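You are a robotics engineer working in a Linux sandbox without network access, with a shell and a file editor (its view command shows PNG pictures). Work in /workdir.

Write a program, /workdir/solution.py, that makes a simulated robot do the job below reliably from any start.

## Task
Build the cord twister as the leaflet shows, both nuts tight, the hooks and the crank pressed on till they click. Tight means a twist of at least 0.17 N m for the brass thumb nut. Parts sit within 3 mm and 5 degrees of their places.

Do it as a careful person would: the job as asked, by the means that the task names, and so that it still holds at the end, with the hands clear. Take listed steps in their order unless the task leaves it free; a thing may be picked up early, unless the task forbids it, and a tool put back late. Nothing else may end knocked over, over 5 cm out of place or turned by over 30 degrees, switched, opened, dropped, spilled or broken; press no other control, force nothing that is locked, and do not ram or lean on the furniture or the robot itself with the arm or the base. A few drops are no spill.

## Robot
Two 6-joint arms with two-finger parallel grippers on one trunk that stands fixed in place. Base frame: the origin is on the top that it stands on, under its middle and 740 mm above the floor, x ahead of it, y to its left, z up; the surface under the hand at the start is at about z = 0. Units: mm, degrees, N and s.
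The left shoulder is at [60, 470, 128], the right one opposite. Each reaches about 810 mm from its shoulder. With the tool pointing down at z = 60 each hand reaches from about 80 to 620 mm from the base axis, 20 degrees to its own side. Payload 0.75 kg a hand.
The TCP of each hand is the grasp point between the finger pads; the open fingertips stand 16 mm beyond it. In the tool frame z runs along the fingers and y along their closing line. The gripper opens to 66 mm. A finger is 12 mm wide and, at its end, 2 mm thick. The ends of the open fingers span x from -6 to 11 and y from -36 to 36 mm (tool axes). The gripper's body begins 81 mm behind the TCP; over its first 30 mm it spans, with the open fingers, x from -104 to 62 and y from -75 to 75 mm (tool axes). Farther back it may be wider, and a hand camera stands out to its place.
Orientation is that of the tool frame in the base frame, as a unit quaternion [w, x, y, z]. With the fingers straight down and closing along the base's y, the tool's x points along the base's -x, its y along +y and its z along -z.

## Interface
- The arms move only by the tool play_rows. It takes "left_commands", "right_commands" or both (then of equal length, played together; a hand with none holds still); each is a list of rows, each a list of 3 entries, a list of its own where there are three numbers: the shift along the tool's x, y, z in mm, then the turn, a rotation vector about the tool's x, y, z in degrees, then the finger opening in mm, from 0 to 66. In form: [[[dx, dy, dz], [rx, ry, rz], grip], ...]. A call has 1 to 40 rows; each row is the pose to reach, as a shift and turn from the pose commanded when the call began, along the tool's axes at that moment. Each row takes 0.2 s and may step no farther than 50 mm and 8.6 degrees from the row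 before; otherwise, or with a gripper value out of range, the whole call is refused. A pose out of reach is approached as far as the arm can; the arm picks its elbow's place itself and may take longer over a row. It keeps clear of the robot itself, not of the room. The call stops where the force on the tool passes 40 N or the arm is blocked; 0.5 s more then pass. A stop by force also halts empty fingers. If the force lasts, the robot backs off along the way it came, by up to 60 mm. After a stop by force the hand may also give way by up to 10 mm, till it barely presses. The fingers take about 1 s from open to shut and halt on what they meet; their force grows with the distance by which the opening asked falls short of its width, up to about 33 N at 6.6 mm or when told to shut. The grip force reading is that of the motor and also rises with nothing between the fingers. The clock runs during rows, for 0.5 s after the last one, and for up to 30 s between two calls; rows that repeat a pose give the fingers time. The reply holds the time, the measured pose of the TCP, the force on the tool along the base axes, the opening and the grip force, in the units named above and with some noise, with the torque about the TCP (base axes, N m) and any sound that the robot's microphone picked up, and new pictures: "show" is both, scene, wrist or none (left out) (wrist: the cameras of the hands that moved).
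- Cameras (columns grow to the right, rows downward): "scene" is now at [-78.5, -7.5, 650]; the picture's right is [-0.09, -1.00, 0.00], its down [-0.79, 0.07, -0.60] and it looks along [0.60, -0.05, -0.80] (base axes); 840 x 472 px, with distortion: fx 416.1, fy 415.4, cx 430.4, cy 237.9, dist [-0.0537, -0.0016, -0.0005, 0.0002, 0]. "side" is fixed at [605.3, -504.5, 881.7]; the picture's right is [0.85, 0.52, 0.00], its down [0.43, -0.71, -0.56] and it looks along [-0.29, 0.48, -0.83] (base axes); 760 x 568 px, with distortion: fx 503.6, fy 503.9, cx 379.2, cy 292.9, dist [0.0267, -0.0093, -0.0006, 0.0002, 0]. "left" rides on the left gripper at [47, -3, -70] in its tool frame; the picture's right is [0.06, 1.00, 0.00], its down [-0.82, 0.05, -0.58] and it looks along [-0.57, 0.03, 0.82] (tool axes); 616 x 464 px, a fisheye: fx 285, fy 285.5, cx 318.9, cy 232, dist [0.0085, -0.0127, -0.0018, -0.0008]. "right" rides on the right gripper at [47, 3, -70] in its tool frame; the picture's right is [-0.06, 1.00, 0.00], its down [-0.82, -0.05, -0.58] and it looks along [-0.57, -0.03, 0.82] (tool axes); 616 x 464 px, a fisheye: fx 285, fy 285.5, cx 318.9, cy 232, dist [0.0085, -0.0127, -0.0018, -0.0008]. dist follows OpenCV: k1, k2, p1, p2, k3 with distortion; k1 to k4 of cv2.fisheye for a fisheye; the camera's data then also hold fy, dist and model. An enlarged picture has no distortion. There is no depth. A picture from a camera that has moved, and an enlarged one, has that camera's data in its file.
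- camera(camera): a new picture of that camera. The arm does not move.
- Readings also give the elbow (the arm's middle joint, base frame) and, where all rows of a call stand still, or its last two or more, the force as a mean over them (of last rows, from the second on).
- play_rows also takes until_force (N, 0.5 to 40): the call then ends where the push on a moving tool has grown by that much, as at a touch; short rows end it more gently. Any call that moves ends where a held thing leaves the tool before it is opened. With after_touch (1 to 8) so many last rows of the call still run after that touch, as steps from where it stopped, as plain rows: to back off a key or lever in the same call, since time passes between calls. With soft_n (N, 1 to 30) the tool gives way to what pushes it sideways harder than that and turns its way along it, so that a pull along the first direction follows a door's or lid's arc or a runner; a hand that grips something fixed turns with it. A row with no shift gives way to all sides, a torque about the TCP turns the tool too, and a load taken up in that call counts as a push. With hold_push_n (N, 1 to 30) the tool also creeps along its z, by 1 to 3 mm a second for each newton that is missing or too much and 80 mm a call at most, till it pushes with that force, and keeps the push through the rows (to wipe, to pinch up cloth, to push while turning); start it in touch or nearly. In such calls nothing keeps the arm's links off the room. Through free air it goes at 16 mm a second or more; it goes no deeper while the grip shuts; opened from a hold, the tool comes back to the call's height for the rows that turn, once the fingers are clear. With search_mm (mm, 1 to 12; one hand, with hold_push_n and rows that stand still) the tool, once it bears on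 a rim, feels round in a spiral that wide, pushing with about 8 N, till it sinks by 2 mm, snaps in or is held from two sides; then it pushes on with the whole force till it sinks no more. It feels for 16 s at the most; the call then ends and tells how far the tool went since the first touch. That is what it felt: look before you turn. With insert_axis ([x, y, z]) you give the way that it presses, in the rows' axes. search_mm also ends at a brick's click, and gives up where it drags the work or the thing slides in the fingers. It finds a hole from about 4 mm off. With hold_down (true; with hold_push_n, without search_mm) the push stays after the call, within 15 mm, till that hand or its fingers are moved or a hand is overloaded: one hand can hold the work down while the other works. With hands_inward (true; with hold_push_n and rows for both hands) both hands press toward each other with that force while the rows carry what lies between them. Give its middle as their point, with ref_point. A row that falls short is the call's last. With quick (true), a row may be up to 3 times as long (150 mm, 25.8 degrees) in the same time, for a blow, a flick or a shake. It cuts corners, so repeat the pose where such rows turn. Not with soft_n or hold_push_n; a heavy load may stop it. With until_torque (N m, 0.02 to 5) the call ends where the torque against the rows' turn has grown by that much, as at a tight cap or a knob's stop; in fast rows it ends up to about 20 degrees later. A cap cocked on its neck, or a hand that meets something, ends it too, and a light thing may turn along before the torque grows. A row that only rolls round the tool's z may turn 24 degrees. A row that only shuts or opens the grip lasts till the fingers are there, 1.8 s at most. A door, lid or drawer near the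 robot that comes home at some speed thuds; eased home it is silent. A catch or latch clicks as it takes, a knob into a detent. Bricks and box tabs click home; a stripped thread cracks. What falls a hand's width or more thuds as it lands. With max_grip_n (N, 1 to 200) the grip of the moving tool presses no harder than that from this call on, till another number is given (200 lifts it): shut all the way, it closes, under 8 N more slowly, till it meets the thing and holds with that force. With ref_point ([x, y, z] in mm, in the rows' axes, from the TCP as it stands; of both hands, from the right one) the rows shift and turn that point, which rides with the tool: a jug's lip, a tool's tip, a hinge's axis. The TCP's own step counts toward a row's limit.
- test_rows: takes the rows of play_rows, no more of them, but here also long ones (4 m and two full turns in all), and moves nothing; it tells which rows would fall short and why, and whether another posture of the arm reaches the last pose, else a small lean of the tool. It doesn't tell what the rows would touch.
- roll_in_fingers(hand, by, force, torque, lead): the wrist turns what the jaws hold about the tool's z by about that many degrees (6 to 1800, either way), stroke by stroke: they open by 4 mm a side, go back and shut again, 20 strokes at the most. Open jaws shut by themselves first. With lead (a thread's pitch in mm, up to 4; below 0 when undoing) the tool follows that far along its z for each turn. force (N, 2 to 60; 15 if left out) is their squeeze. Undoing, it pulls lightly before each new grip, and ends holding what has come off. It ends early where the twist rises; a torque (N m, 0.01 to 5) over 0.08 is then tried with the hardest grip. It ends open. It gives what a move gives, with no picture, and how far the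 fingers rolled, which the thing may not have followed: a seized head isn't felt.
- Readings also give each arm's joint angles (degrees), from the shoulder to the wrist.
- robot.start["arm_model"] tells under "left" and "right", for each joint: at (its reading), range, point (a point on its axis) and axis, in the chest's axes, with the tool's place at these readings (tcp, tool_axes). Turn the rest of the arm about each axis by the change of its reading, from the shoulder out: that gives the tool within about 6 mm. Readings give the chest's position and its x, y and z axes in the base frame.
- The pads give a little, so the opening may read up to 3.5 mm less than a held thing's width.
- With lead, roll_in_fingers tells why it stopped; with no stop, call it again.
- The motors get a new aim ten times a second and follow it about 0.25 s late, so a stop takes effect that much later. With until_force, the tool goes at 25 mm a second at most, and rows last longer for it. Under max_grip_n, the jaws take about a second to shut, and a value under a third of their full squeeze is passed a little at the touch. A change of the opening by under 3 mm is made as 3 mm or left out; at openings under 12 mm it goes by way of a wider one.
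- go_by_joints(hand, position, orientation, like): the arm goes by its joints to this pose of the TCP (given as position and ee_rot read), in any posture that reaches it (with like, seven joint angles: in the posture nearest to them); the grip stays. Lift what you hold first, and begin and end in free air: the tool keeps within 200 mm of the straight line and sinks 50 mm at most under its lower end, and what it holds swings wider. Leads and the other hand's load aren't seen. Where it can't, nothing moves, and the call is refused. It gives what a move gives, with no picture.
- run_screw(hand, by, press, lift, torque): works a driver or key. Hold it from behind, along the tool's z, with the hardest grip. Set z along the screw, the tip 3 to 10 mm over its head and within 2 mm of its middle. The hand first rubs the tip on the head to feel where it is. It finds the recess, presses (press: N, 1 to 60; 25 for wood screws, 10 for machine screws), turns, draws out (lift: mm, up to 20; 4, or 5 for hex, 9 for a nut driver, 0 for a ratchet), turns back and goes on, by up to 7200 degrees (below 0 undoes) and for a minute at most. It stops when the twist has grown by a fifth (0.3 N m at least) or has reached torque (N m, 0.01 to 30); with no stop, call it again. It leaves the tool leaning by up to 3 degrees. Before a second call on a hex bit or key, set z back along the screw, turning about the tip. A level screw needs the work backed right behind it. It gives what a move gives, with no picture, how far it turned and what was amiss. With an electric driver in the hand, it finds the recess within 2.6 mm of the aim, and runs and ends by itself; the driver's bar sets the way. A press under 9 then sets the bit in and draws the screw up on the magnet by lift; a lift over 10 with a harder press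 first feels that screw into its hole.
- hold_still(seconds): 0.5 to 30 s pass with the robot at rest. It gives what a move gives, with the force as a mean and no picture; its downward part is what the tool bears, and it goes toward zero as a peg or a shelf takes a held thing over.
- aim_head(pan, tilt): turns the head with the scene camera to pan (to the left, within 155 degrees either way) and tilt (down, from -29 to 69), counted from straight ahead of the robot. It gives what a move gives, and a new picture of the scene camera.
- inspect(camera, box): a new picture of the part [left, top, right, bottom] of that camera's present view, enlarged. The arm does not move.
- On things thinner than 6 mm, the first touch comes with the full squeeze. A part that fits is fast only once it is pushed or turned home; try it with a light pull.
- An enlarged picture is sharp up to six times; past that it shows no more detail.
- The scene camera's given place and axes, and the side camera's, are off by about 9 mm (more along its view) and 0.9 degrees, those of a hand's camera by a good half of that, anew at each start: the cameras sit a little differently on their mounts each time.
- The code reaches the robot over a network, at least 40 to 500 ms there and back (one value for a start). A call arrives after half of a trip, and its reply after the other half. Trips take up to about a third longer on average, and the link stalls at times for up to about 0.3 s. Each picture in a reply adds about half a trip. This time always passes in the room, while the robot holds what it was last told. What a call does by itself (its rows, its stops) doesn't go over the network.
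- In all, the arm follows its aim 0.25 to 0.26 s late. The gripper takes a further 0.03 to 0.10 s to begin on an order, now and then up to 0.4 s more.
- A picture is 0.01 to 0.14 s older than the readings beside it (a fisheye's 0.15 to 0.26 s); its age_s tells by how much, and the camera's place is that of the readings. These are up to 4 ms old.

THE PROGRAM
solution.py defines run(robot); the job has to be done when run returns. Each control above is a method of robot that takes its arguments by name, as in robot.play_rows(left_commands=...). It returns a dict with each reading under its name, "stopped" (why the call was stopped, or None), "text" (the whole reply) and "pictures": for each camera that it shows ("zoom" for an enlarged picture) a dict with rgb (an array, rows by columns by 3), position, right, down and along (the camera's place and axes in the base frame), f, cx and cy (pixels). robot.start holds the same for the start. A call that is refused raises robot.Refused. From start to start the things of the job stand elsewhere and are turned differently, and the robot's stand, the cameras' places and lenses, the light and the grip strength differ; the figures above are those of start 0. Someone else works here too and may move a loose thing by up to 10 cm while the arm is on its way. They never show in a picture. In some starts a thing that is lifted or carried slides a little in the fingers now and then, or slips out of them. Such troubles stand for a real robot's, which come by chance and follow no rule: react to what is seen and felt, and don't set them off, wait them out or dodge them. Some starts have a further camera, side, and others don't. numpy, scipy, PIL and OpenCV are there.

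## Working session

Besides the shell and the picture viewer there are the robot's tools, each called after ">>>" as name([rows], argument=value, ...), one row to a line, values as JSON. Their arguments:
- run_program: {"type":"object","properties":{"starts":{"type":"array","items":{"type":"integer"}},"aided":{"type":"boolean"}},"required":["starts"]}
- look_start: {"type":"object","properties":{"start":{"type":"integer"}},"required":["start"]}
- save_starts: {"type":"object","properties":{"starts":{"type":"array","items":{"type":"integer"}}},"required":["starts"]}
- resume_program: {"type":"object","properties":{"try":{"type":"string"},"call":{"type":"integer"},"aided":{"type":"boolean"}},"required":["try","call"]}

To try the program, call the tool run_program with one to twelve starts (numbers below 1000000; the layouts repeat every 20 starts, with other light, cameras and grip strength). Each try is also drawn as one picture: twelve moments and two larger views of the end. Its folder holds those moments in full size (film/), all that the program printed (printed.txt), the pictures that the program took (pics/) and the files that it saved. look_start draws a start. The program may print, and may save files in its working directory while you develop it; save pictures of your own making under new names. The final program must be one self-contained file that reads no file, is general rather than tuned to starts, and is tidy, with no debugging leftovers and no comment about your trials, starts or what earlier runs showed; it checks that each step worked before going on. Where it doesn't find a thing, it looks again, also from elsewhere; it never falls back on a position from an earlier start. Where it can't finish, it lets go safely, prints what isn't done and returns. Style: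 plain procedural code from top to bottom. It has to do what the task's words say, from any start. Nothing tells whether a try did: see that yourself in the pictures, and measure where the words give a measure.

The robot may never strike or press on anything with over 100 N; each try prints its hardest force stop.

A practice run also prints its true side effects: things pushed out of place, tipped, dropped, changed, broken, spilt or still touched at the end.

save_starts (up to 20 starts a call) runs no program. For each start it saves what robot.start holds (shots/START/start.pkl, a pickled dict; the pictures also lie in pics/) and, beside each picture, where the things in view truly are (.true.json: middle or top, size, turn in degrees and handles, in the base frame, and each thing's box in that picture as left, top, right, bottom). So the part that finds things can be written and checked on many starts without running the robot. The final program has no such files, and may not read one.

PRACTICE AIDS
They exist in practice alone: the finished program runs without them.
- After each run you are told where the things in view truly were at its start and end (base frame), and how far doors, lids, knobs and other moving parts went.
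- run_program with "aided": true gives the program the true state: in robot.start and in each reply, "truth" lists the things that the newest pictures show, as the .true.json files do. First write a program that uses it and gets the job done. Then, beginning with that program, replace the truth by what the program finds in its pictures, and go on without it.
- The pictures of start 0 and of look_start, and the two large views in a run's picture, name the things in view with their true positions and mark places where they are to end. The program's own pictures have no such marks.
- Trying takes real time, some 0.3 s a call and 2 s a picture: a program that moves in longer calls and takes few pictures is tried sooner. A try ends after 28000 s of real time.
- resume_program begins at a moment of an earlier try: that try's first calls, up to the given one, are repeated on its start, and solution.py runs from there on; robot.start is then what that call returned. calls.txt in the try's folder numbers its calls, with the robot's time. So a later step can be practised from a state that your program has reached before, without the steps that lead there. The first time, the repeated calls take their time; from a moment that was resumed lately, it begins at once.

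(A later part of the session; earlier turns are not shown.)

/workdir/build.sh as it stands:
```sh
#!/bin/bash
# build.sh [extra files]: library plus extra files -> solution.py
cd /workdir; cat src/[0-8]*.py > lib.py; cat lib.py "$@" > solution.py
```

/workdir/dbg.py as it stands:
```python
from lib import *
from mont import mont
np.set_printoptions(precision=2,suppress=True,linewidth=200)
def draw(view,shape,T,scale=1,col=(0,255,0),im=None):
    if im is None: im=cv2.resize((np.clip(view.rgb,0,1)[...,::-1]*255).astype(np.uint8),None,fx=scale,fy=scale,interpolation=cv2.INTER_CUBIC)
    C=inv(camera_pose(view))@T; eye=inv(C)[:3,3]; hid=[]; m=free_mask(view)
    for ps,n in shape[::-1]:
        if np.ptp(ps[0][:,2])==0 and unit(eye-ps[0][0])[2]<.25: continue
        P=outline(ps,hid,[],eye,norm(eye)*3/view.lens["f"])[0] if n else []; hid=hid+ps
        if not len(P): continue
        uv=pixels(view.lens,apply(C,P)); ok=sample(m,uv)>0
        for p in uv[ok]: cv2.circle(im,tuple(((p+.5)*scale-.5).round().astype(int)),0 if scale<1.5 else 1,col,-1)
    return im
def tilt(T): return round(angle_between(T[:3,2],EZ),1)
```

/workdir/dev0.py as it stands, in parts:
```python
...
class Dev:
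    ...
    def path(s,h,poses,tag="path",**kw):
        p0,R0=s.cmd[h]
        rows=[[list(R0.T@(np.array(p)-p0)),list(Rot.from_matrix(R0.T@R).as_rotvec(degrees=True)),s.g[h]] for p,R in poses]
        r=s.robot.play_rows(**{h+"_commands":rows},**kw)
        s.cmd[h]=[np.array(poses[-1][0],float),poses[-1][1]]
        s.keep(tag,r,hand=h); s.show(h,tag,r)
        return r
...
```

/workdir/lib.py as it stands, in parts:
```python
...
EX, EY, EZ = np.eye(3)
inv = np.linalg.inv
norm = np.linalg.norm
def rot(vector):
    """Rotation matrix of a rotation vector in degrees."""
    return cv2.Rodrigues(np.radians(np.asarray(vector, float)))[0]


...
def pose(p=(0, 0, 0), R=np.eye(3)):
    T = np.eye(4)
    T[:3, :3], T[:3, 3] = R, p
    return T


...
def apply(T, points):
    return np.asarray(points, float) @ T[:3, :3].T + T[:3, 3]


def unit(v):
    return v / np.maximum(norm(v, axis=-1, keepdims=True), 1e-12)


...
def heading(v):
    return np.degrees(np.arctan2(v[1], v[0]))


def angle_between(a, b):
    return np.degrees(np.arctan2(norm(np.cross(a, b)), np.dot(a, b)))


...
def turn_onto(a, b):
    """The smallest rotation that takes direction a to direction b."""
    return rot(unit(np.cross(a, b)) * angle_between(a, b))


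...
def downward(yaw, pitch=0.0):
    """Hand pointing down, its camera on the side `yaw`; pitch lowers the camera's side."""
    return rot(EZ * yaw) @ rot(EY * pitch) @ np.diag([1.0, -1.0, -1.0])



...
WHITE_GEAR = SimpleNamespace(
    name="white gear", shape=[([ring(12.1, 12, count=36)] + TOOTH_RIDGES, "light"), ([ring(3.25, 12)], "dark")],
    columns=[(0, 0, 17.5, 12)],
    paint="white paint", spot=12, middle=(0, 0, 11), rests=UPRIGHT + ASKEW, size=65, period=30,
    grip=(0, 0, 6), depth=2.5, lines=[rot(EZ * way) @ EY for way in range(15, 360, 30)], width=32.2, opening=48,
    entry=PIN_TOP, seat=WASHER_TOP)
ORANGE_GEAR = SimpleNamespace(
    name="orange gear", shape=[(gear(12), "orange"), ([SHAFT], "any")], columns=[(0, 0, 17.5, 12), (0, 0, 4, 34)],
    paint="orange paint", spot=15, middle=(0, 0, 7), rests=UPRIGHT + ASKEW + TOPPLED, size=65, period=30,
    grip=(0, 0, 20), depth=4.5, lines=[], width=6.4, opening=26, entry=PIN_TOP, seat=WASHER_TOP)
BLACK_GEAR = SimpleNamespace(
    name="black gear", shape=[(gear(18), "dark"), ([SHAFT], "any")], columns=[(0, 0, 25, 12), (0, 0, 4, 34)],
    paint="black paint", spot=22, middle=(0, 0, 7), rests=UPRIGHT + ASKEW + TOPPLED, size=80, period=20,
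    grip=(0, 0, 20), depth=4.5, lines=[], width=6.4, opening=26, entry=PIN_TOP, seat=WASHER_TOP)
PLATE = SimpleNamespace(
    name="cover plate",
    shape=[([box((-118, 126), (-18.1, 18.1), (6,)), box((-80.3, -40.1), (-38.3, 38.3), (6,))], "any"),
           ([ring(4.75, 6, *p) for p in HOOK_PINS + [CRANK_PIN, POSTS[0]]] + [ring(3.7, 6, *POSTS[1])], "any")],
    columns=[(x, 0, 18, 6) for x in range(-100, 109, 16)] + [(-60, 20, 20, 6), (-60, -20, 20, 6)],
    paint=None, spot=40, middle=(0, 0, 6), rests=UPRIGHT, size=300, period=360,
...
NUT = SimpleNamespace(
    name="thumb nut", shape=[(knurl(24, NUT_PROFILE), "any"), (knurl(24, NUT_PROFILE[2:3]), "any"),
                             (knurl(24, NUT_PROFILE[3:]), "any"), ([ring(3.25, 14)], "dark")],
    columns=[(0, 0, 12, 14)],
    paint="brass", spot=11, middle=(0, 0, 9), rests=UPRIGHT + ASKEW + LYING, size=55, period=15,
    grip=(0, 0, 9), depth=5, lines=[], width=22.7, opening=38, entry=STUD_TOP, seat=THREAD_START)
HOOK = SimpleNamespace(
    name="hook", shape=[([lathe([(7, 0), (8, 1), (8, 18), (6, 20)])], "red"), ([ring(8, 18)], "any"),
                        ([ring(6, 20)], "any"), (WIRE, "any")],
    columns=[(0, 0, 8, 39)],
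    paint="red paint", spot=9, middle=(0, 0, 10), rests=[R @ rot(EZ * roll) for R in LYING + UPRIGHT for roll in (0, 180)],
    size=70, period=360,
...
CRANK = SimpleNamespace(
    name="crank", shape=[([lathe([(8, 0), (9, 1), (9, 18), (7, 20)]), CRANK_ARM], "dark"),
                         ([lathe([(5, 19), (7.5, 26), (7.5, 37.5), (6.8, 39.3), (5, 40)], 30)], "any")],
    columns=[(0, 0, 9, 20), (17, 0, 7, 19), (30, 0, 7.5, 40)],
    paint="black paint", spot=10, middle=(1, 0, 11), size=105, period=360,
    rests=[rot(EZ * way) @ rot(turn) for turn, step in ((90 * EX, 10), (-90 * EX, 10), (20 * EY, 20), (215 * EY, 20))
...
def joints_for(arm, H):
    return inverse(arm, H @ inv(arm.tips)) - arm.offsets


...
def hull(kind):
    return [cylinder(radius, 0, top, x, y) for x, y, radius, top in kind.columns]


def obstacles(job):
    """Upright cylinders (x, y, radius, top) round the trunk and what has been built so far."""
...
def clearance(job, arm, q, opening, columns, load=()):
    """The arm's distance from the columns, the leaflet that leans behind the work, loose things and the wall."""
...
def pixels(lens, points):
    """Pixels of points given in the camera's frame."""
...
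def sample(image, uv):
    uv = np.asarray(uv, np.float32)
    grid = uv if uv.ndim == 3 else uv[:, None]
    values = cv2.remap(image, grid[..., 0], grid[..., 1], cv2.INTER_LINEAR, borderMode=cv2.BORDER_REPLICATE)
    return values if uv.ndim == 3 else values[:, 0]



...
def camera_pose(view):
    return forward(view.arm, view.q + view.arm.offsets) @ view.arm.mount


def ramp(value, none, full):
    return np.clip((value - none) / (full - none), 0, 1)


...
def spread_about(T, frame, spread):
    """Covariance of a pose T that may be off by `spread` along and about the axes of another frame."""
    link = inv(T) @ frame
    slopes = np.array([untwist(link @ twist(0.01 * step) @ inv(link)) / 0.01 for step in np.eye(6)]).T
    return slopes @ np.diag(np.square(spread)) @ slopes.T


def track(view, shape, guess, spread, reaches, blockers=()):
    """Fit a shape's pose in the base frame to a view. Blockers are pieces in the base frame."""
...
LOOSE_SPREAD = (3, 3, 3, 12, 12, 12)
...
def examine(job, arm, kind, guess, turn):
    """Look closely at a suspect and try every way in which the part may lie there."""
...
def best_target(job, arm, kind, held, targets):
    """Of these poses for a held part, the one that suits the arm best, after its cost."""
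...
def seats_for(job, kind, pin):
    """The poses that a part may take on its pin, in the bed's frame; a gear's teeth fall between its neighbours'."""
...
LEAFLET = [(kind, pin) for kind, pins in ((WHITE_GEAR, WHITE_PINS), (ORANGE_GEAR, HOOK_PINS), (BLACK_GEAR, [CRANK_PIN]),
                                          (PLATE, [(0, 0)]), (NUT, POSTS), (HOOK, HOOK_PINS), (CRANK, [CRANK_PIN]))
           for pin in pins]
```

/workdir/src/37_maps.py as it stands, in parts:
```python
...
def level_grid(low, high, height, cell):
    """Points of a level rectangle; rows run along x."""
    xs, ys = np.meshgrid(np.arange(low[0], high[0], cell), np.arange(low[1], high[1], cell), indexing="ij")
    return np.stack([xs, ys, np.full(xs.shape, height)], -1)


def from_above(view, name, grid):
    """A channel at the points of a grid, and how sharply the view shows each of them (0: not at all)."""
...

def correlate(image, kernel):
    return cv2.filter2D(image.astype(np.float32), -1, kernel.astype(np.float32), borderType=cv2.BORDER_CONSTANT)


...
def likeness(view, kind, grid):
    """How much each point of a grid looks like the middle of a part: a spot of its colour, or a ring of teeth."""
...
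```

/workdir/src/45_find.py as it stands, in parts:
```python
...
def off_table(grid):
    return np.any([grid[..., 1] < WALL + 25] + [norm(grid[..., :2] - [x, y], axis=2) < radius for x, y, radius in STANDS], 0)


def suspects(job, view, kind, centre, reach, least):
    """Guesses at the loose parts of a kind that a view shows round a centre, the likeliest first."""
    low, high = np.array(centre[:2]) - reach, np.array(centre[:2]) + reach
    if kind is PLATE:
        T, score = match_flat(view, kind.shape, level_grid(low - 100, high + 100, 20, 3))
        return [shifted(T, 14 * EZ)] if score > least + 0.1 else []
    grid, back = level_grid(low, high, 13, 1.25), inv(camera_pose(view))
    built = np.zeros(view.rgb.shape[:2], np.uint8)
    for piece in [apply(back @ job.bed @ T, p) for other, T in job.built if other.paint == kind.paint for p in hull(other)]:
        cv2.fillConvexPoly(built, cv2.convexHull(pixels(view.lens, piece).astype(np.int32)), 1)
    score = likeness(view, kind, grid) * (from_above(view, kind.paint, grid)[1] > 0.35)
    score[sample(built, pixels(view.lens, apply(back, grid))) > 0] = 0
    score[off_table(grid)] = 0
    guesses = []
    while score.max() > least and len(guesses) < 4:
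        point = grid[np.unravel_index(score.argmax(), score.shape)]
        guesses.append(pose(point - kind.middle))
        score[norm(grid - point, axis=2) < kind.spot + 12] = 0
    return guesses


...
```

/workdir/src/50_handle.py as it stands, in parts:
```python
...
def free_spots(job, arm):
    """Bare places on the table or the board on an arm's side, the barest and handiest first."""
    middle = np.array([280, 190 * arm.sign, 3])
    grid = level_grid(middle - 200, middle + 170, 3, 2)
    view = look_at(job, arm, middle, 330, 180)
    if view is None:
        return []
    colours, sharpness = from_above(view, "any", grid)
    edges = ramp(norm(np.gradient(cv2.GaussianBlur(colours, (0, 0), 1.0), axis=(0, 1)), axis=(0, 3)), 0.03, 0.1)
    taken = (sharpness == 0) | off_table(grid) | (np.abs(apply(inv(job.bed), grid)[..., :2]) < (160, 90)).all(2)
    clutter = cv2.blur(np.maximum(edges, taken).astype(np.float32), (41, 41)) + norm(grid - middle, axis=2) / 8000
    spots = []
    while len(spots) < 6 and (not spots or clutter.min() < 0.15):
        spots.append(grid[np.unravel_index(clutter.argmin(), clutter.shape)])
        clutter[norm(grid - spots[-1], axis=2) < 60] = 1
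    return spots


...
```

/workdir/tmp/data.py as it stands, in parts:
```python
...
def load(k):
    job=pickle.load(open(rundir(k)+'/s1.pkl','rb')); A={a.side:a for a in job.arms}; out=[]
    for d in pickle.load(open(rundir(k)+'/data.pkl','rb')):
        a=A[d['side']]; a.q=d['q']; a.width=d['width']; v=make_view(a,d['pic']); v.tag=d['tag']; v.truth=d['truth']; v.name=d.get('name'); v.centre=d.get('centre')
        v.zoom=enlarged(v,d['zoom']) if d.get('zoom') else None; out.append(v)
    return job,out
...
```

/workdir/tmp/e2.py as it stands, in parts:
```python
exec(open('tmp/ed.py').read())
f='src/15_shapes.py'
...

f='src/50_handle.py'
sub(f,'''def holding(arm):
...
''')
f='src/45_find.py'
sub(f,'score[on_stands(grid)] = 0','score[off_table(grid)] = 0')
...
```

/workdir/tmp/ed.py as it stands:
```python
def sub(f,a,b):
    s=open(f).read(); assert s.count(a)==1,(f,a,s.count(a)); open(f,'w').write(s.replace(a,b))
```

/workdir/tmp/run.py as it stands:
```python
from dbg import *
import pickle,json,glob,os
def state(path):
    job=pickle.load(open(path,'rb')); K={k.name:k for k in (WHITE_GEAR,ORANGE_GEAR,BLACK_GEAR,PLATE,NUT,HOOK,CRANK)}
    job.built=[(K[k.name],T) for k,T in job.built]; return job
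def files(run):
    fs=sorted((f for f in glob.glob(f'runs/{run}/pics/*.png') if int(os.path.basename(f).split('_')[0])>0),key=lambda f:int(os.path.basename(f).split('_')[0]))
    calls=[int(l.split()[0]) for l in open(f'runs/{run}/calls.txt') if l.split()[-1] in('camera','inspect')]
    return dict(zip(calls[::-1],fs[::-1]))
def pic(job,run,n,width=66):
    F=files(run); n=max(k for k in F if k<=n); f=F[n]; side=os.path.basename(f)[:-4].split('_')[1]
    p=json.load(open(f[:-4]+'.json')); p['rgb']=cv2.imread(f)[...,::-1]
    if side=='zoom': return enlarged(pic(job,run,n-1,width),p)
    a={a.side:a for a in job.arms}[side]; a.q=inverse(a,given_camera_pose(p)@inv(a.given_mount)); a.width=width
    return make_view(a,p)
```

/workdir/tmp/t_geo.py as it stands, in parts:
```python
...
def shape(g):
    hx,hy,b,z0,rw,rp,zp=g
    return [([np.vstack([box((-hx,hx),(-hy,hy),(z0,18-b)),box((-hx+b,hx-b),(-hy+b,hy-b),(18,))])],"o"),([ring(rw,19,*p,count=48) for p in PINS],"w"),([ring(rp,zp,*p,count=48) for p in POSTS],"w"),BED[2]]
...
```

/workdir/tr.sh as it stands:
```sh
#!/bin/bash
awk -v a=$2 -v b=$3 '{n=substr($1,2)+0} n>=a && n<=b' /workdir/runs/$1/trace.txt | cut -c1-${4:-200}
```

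```bash
cd /workdir && cp -r src src_034 && cat > tmp/fits.py <<'E'
from run import *
import re,lib
K={k.name:k for k in (WHITE_GEAR,ORANGE_GEAR,BLACK_GEAR,PLATE,NUT,HOOK,CRANK)}
def finds(pattern,names):
    """(run, call, kind, n built, position, true tilt) of the fit that ended each find"""
    out=[]
    for f in sorted(glob.glob(f'runs/{pattern}/trace.txt')):
        n=0; last=None
        for l in open(f):
            m=re.search(r'STATE s(\d+)',l)
            if m: n=int(m[1])
            m=re.match(r'\[(\d+) \d+\] +fit_part ([a-z ]+) s(\S+) n\d+ \[([^\]]+)\] t(\d+) h(\S+).*true t(\d+)',l)
            if m: last=m
            if re.search(r'\] +find ',l) and 'None' not in l and last and last[2] in names:
                out.append((f.split('/')[1],int(last[1]),K[last[2]],n,np.array(last[4].split(),float),int(last[7])))
    return out
def views(run_,call,kind,n):
    job=state(f'runs/{run_}/s{n}.pkl'); z=pic(job,run_,call,30); w=z if kind is PLATE else pic(job,run_,call-1,30)
    lib.zoom=lambda *a:z; lib.close_view=lambda *a:w; lib.recheck=lambda job,arm,kind,T:T
    return job,w,z
E
cat > tmp/lev.py <<'E'
from fits import *
for run_,call,kind,n,p,tt in finds('03[34]_*',['crank'])+finds('034_*',['hook'])[::3]:
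    job,w,z=views(run_,call,kind,n)
    T=lib.examine(job,w.arm,kind,pose(p-kind.middle),0)
    if T is None: print(run_,call,None); continue
    f0=track(z,kind.shape,T,LOOSE_SPREAD,(1.5,1))
    m=apply(T,kind.middle); L=pose(m,turn_onto(T[:3,2],unit(T[:3,2]*[1,1,0]))@T[:3,:3])@pose(-np.array(kind.middle))
    f=track(z,kind.shape,L,spread_about(L,pose(m,rot(EZ*heading(T[:,2]))),(3,3,3,6,.2,6)),(7,5,3,2,1.5,1))
    print(run_,call,kind.name,'true',tt,'free t%.0f roll %.0f z%.1f sc%.0f'%(angle_between(T[:3,2],EZ),angle_between(T[:3,0],EZ),m[2],f0.score),'| lev t%.0f roll %.0f z%.1f sc%.0f'%(angle_between(f.pose[:3,2],EZ),angle_between(f.pose[:3,0],EZ),apply(f.pose,kind.middle)[2],f.score),'%.2f'%(f.score/f0.score))
E
./py tmp/lev.py
```

```text
033_start21 1014 crank true 90 free t90 roll 83 z7.8 sc71 | lev t90 roll 83 z7.8 sc71 1.00
033_start30 972 crank true 89 free t87 roll 92 z13.3 sc65 | lev t90 roll 88 z12.6 sc64 0.98
033_start31 975 crank true 89 free t88 roll 96 z9.1 sc54 | lev t90 roll 93 z9.0 sc49 0.91
033_start31 997 crank true 89 free t102 roll 77 z7.4 sc57 | lev t90 roll 89 z7.3 sc55 0.96
033_start31 1022 crank true 89 free t100 roll 79 z7.3 sc58 | lev t90 roll 89 z7.2 sc48 0.83
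033_start31 1051 crank true 89 free t100 roll 81 z8.3 sc59 | lev t90 roll 90 z7.8 sc49 0.84
033_start31 1076 crank true 89 free t101 roll 77 z7.0 sc58 | lev t90 roll 89 z7.3 sc46 0.80
033_start31 1101 crank true 89 free t100 roll 80 z7.4 sc58 | lev t90 roll 89 z7.4 sc50 0.86
033_start31 1126 crank true 89 free t100 roll 81 z7.5 sc62 | lev t90 roll 90 z7.5 sc50 0.80
033_start31 1154 crank true 89 free t88 roll 94 z8.9 sc57 | lev t90 roll 93 z8.9 sc54 0.95
033_start31 1178 crank true 89 free t100 roll 80 z7.7 sc62 | lev t90 roll 89 z7.7 sc48 0.77
033_start31 1202 crank true 89 free t100 roll 78 z6.6 sc54 | lev t90 roll 89 z7.3 sc51 0.94
033_start32 1051 crank true 93 free t93 roll 103 z14.3 sc66 | lev t90 roll 105 z14.9 sc59 0.90
033_start33 959 crank true 90 free t94 roll 84 z13.1 sc83 | lev t90 roll 85 z12.4 sc72 0.86
033_start34 958 crank true 89 free t89 roll 93 z15.2 sc63 | lev t90 roll 92 z15.1 sc68 1.08
033_start35 869 crank true 89 free t87 roll 94 z15.2 sc55 | lev t90 roll 92 z14.2 sc49 0.89
033_start35 891 crank true 89 free t88 roll 93 z13.9 sc55 | lev t90 roll 92 z13.8 sc52 0.95
033_start36 1137 crank true 89 free t89 roll 86 z14.0 sc67 | lev t90 roll 85 z13.5 sc69 1.02
033_start37 926 crank true 90 free t91 roll 75 z7.3 sc72 | lev t90 roll 75 z7.4 sc72 1.00
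034_start20 912 crank true 89 free t85 roll 96 z15.0 sc71 | lev t90 roll 93 z15.4 sc58 0.83
034_start23 933 crank true 89 free t91 roll 92 z9.3 sc82 | lev t90 roll 93 z8.9 sc82 1.00
034_start24 944 crank true 89 free t85 roll 94 z7.5 sc93 | lev t90 roll 91 z7.6 sc70 0.76
034_start41 1208 crank true 90 free t91 roll 82 z8.2 sc76 | lev t90 roll 83 z8.1 sc75 0.98
034_start42 1043 crank true 89 free t88 roll 85 z14.1 sc66 | lev t90 roll 84 z14.1 sc64 0.96
034_start42 1061 crank true 89 free t83 roll 90 z14.4 sc67 | lev t90 roll 84 z14.3 sc72 1.08
034_start51 1052 crank true 89 free t88 roll 96 z9.9 sc55 | lev t90 roll 93 z9.4 sc52 0.95
034_start51 1075 crank true 89 free t103 roll 75 z7.5 sc56 | lev t90 roll 89 z7.8 sc51 0.90
034_start52 921 crank true 95 free t95 roll 102 z14.3 sc69 | lev t90 roll 106 z15.3 sc59 0.86
034_start56 1006 crank true 89 free t88 roll 85 z14.4 sc57 | lev t90 roll 83 z14.1 sc57 1.00
034_start20 688 hook true 90 free t90 roll 172 z14.4 sc76 | lev t90 roll 173 z14.6 sc78 1.02
034_start23 662 hook true 90 free t90 roll 179 z14.2 sc73 | lev t90 roll 177 z14.5 sc73 1.00
034_start23 867 hook true 90 free t91 roll 165 z13.6 sc63 | lev t90 roll 169 z14.0 sc63 1.00
034_start24 869 hook true 90 free t91 roll 163 z12.7 sc63 | lev t90 roll 166 z13.1 sc63 0.99
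034_start41 1048 hook true 89 free t89 roll 22 z7.1 sc91 | lev t90 roll 21 z6.5 sc58 0.63
034_start42 865 hook true 90 free t88 roll 168 z13.5 sc86 | lev t90 roll 166 z13.8 sc85 0.99
034_start51 776 hook true 92 free t90 roll 174 z14.7 sc69 | lev t90 roll 174 z14.7 sc65 0.94
034_start52 788 hook true 90 free t91 roll 17 z14.5 sc70 | lev t90 roll 18 z14.6 sc68 0.97
034_start56 862 hook true 90 free t88 roll 107 z14.5 sc60 | lev t90 roll 106 z15.0 sc60 1.00
```

```bash
cd /workdir && cat > tmp/e3.py <<'E'
exec(open('tmp/ed.py').read())
sub('src/37_maps.py','''def correlate(image, kernel):''','''def covered(view, pieces, grid):
    """The points of a grid that the view shows in line with any of these pieces."""
    back, mask = inv(camera_pose(view)), np.zeros(view.rgb.shape[:2], np.uint8)
    for piece in pieces:
        cv2.fillConvexPoly(mask, cv2.convexHull(pixels(view.lens, apply(back, piece)).astype(np.int32)), 1)
    return sample(mask, pixels(view.lens, apply(back, grid)))


def clutter(view, grid):
    """How clearly the view shows the edge of something at each point of a grid."""
    colours = cv2.GaussianBlur(from_above(view, "any", grid)[0], (0, 0), 1.0)
    return ramp(norm(np.gradient(colours, axis=(0, 1)), axis=(0, 3)), 0.03, 0.1)


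def correlate(image, kernel):''')
sub('src/45_find.py','''    grid, back = level_grid(low, high, 13, 1.25), inv(camera_pose(view))
    built = np.zeros(view.rgb.shape[:2], np.uint8)
    for piece in [apply(back @ job.bed @ T, p) for other, T in job.built if other.paint == kind.paint for p in hull(other)]:
        cv2.fillConvexPoly(built, cv2.convexHull(pixels(view.lens, piece).astype(np.int32)), 1)
    score = likeness(view, kind, grid) * (from_above(view, kind.paint, grid)[1] > 0.35)
    score[sample(built, pixels(view.lens, apply(back, grid))) > 0] = 0
    score[off_table(grid)] = 0
''','''    grid = level_grid(low, high, 13, 1.25)
    built = [apply(job.bed @ T, piece) for other, T in job.built if other.paint == kind.paint for piece in hull(other)]
    score = likeness(view, kind, grid) * (from_above(view, kind.paint, grid)[1] > 0.35)
    score[off_table(grid) | (covered(view, built, grid) > 0)] = 0
''')
sub('src/50_handle.py','''    colours, sharpness = from_above(view, "any", grid)
    edges = ramp(norm(np.gradient(cv2.GaussianBlur(colours, (0, 0), 1.0), axis=(0, 1)), axis=(0, 3)), 0.03, 0.1)
    taken = (sharpness == 0) | off_table(grid) | (np.abs(apply(inv(job.bed), grid)[..., :2]) < (160, 90)).all(2)
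    clutter = cv2.blur(np.maximum(edges, taken).astype(np.float32), (41, 41)) + norm(grid - middle, axis=2) / 8000
    spots = []
    while len(spots) < 6 and (not spots or clutter.min() < 0.15):
        spots.append(grid[np.unravel_index(clutter.argmin(), clutter.shape)])
        clutter[norm(grid - spots[-1], axis=2) < 60] = 1
''','''    unseen = from_above(view, "any", grid)[1] == 0
    taken = unseen | off_table(grid) | (np.abs(apply(inv(job.bed), grid)[..., :2]) < (160, 90)).all(2)
    cost = cv2.blur(np.maximum(clutter(view, grid), taken).astype(np.float32), (41, 41)) + norm(grid - middle, axis=2) / 8000
    spots = []
    while len(spots) < 6 and (not spots or cost.min() < 0.15):
        spots.append(grid[np.unravel_index(cost.argmin(), cost.shape)])
        cost[norm(grid - spots[-1], axis=2) < 60] = 1
''')
E
python3 tmp/e3.py && ./build.sh && cat > tmp/lit.py <<'E'
from fits import *
import sys
cases=[c for c in finds('034_start38',['white gear'])][:2]+finds('034_start[245]*',['white gear'])[::2]+finds('034_*',['thumb nut'])[::2][:8]+finds('034_*',['hook'])[::3][:9]+finds('03[34]_*',['crank'])[1::6]
ims=[]
for run_,call,kind,n,p,tt in cases:
    job,w,z=views(run_,call,kind,n)
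    T=lib.examine(job,w.arm,kind,pose(p-kind.middle),0)
    m=apply(T,kind.middle)
    grid=level_grid(m-48,m+47.5,m[2]-2,1)
    own=cv2.dilate(covered(w,[apply(T,q) for q in hull(kind)],grid)|(from_above(w,'any',grid)[1]==0),cv2.getStructuringElement(2,(7,7)))
    c=clutter(w,grid)*(own==0)
    im=(from_above(w,'any',grid)[0]*.35*255)[...,::-1].clip(0,255)
    im2=np.stack([own*60,c*255,c*255],-1)
    ims.append(cv2.resize(np.hstack([im,im2]).astype(np.uint8),None,fx=1.6,fy=1.6))
while len(ims)%5: ims.append(ims[0]*0)
cv2.imwrite('tmp/m.png',np.vstack([np.hstack(ims[k:k+5]) for k in range(0,len(ims),5)]))
E
./py tmp/lit.py
```

```text
(no output)
```

View /workdir/tmp/m.png

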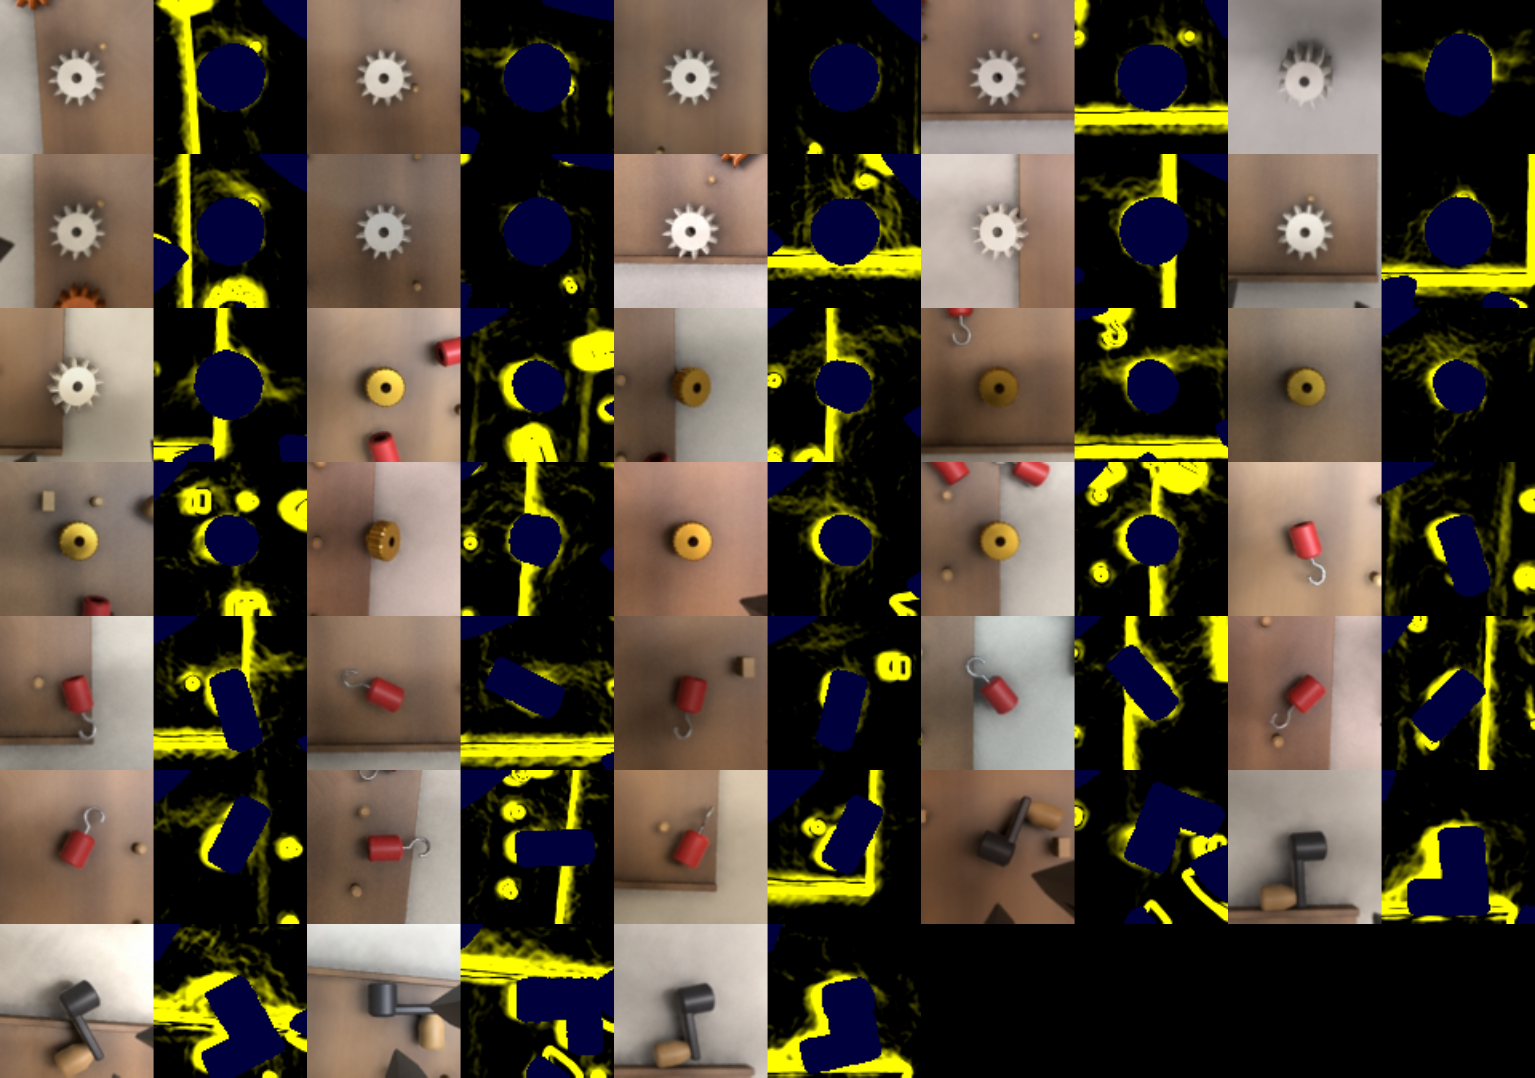

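```bash
cd /workdir && cat > tmp/lit.py <<'E'
from fits import *
import sys
if not os.path.exists('tmp/lit.pkl'):
    cases=[c for c in finds('034_start38',['white gear'])][:2]+finds('034_start[245]*',['white gear'])[::2]+finds('034_*',['thumb nut'])[::2][:6]+finds('034_*',['hook'])[::3][:9]+finds('03[34]_*',['crank'])[1::7]
    out=[]
    for run_,call,kind,n,p,tt in cases:
        job,w,z=views(run_,call,kind,n); out.append((run_,call,kind.name,n,lib.examine(job,w.arm,kind,pose(p-kind.middle),0)))
    pickle.dump(out,open('tmp/lit.pkl','wb'))
ims=[]
for run_,call,kind,n,T in pickle.load(open('tmp/lit.pkl','rb')):
    kind=K[kind]; job,w,z=views(run_,call,kind,n)
    m=apply(T,kind.middle)
    grid=level_grid(m-40,m+39.8,m[2]-2,.5)
    col,sh=from_above(z,'any',grid)
    own=cv2.dilate(covered(z,[apply(T,q) for q in hull(kind)],grid)|(sh==0),cv2.getStructuringElement(2,(5,5)))
    free=(own==0)[...,None]*np.ones(3); L=np.log(col+.2)
    a,b=(cv2.GaussianBlur(L*free,(0,0),s)/(cv2.GaussianBlur(free,(0,0),s)+1e-6) for s in (1,3))
    c=ramp(norm((a-b)*free,axis=2),.07,.15)
    im=(col*.35*255)[...,::-1].clip(0,255)
    im2=np.stack([own*60,c*255,c*255],-1)
    ims.append(cv2.resize(np.hstack([im,im2]).astype(np.uint8),None,fx=.95,fy=.95))
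while len(ims)%5: ims.append(ims[0]*0)
cv2.imwrite('tmp/m.png',np.vstack([np.hstack(ims[k:k+5]) for k in range(0,len(ims),5)]))
E
./py tmp/lit.py
```

```text
(no output)
```

View /workdir/tmp/m.png

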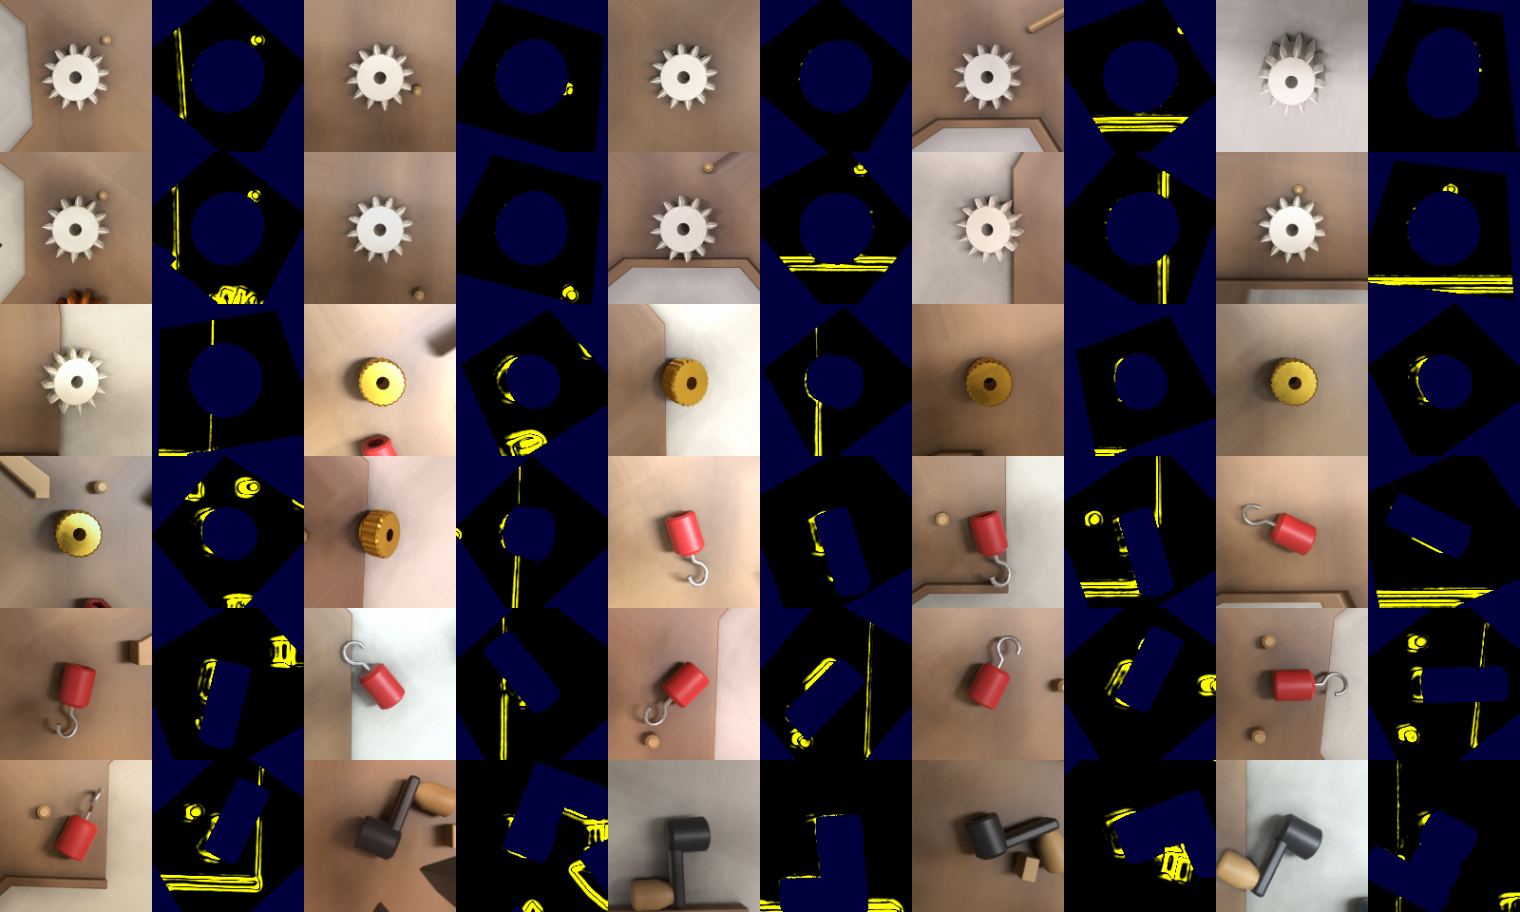

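```bash
cd /workdir && sed -i 's/getStructuringElement(2,(5,5))/getStructuringElement(2,(9,9))/; s/for s in (1,3))/for s in (1,2.5))/; s/,.07,.15)/,.05,.1)/' tmp/lit.py && ./py tmp/lit.py
```

```text
(no output)
```

View /workdir/tmp/m.png

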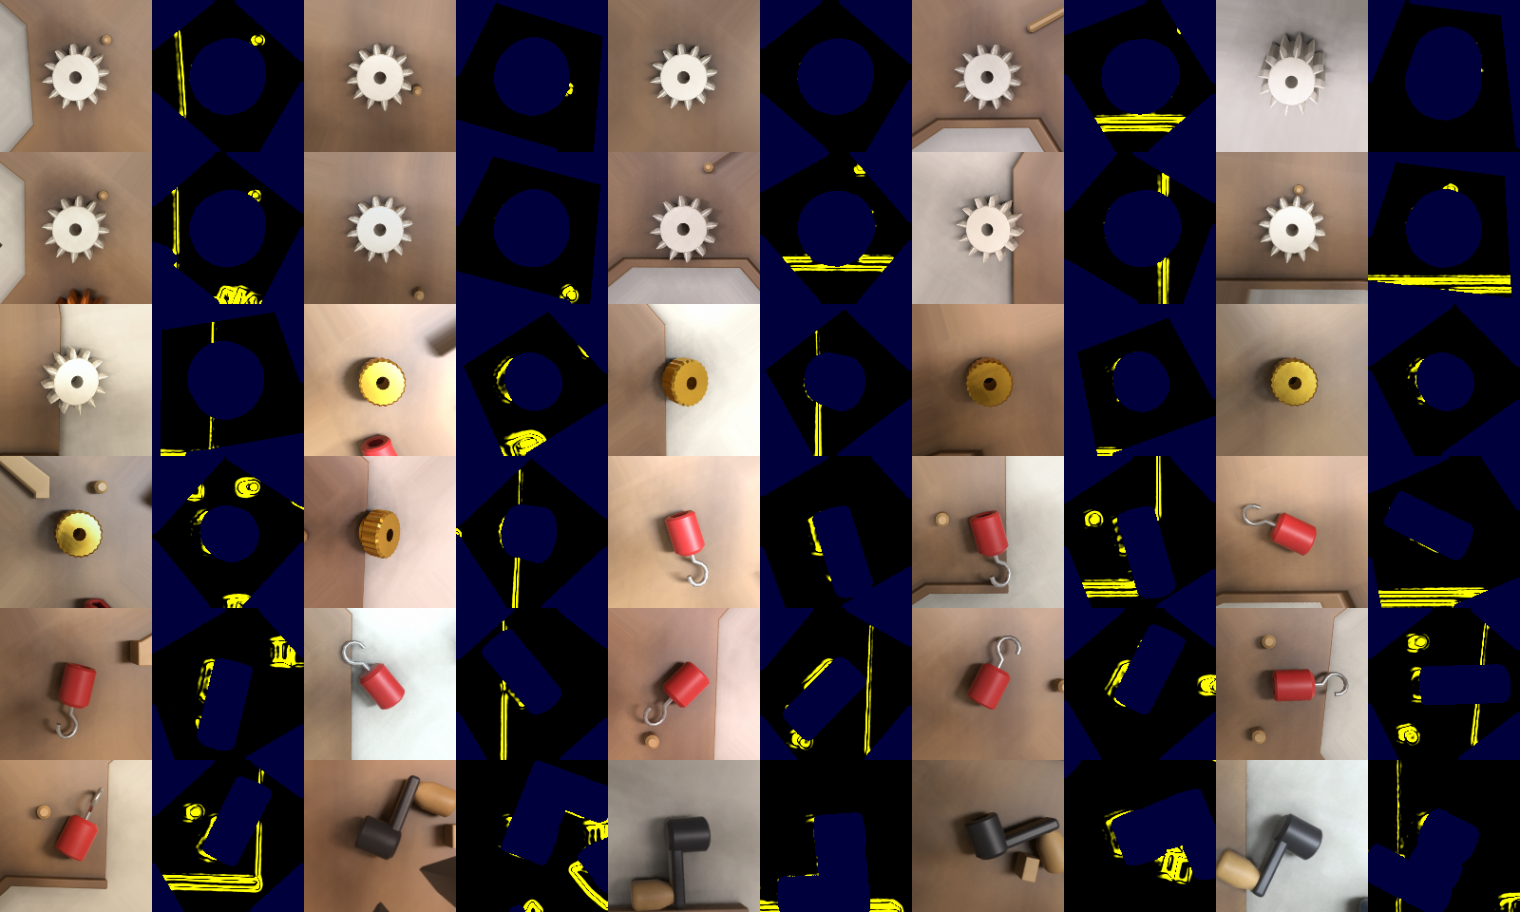

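```bash
cd /workdir && cat > tmp/c1.py <<'E'
from run import *
job=state('runs/034_start51/s10.pkl')
for n in (10,11):
  job=state(f'runs/034_start51/s{n}.pkl'); kind,pin=LEAFLET[n]
  targets=[job.bed@s for s in seats_for(job,kind,pin)]; print(targets[0][:3,3],job.depth)
  for arm in job.arms:
    out=[]
    for pitch in range(30,58,3):
        T=pose((300,0,8),rot(EY*90))@pose(-np.array(kind.grip)); G=pose((300,0,8),downward(0,pitch))@pose(EZ*2.5)
        c,Tt=best_target(job,arm,kind,inv(G)@T,targets)
        if Tt is not None: H=Tt@inv(inv(G)@T); q=joints_for(arm,H); out.append('%d: %.0f room %.0f %s'%(pitch,c,clearance(job,arm,q,24,obstacles(job)),q.round()))
        else: out.append('%d: --'%pitch)
    print(arm.side,*out,sep='\n  ')
E
./py tmp/c1.py; ./tr.sh 034_start51 770 842 | grep STATE
```

```text
[385.63  88.71  40.5 ] 496.79921200446427
left
  30: inf room -31 [ 37.  76.  11.  48. 139. -55.]
  33: inf room -31 [ 38.  75.  11.  46. 137. -53.]
  36: inf room -31 [ 38.  75.  11.  43. 136. -52.]
  39: 7 room 2 [ 30.  29.  97.  64.  61. -65.]
  42: 2 room 5 [ 31.  35.  84.  54.  74. -65.]
  45: 2 room 8 [ 31.  34.  84.  51.  73. -67.]
  48: 2 room 6 [ 66.  34.  83. -42.  72.  71.]
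  51: 2 room 7 [ 65.  33.  82. -39.  72.  73.]
  54: 2 room 6 [ 64.  33.  82. -36.  71.  75.]
  57: 2 room 5 [ 63.  32.  82. -33.  70.  78.]
right
  30: inf room -26 [ 48.  77.  11.  52. 126.  70.]
  33: inf room -20 [ 48.  76.  11.  49. 125.  69.]
  36: inf room -14 [ 48.  75.  11.  46. 124.  68.]
  39: 8 room 2 [ 52.  40.  78.  57.  32. 101.]
  42: 2 room 8 [ 53.  40.  76.  48.  34. 109.]
  45: 2 room 8 [ 53.  40.  73.  41.  36. 117.]
  48: 2 room 8 [  72.   51.   52.  -44.   62. -105.]
  51: 2 room 8 [  71.   51.   49.  -40.   64. -108.]
  54: 2 room 8 [  70.   53.   46.  -36.   67. -112.]
  57: 2 room 8 [  70.   54.   42.  -32.   70. -115.]
[337.68  66.05  40.5 ] 496.79921200446427
left
  30: inf room -22 [ 42.  76.  11.  51. 135. -59.]
  33: inf room -14 [ 42.  75.  11.  49. 134. -58.]
  36: inf room -6 [ 42.  74.  11.  46. 133. -57.]
  39: 7 room 2 [ 73.  46.  66. -42.  94.  58.]
  42: 1 room 8 [ 70.  53.  50. -36. 107.  55.]
  45: 1 room 8 [ 70.  51.  52. -33. 105.  55.]
  48: 1 room 8 [ 69.  50.  54. -31. 102.  55.]
  51: 1 room 8 [ 68.  48.  56. -29. 100.  55.]
  54: 1 room 8 [ 68.  46.  57. -27.  98.  55.]
  57: 1 room 8 [ 65.  51.  47. -20. 107.  46.]
right
  30: inf room -25 [ 49.  77.  11.  52. 125.  71.]
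  33: inf room -18 [ 50.  76.  11.  50. 124.  70.]
  36: inf room -11 [ 50.  75.  11.  47. 123.  69.]
  39: 8 room 2 [ 78.  42.  73. -61.  58. -83.]
  42: 2 room 8 [ 75.  36.  84. -61.  42. -93.]
  45: 2 room 8 [ 74.  36.  82. -55.  43. -99.]
  48: 2 room 8 [ 77.  51.  52. -46.  76. -89.]
  51: 2 room 8 [ 76.  51.  51. -43.  76. -91.]
  54: 2 room 8 [ 75.  51.  49. -39.  77. -94.]
  57: 2 room 8 [ 75.  51.  47. -36.  78. -96.]
[838 4089] STATE s11.pkl at call 838
```

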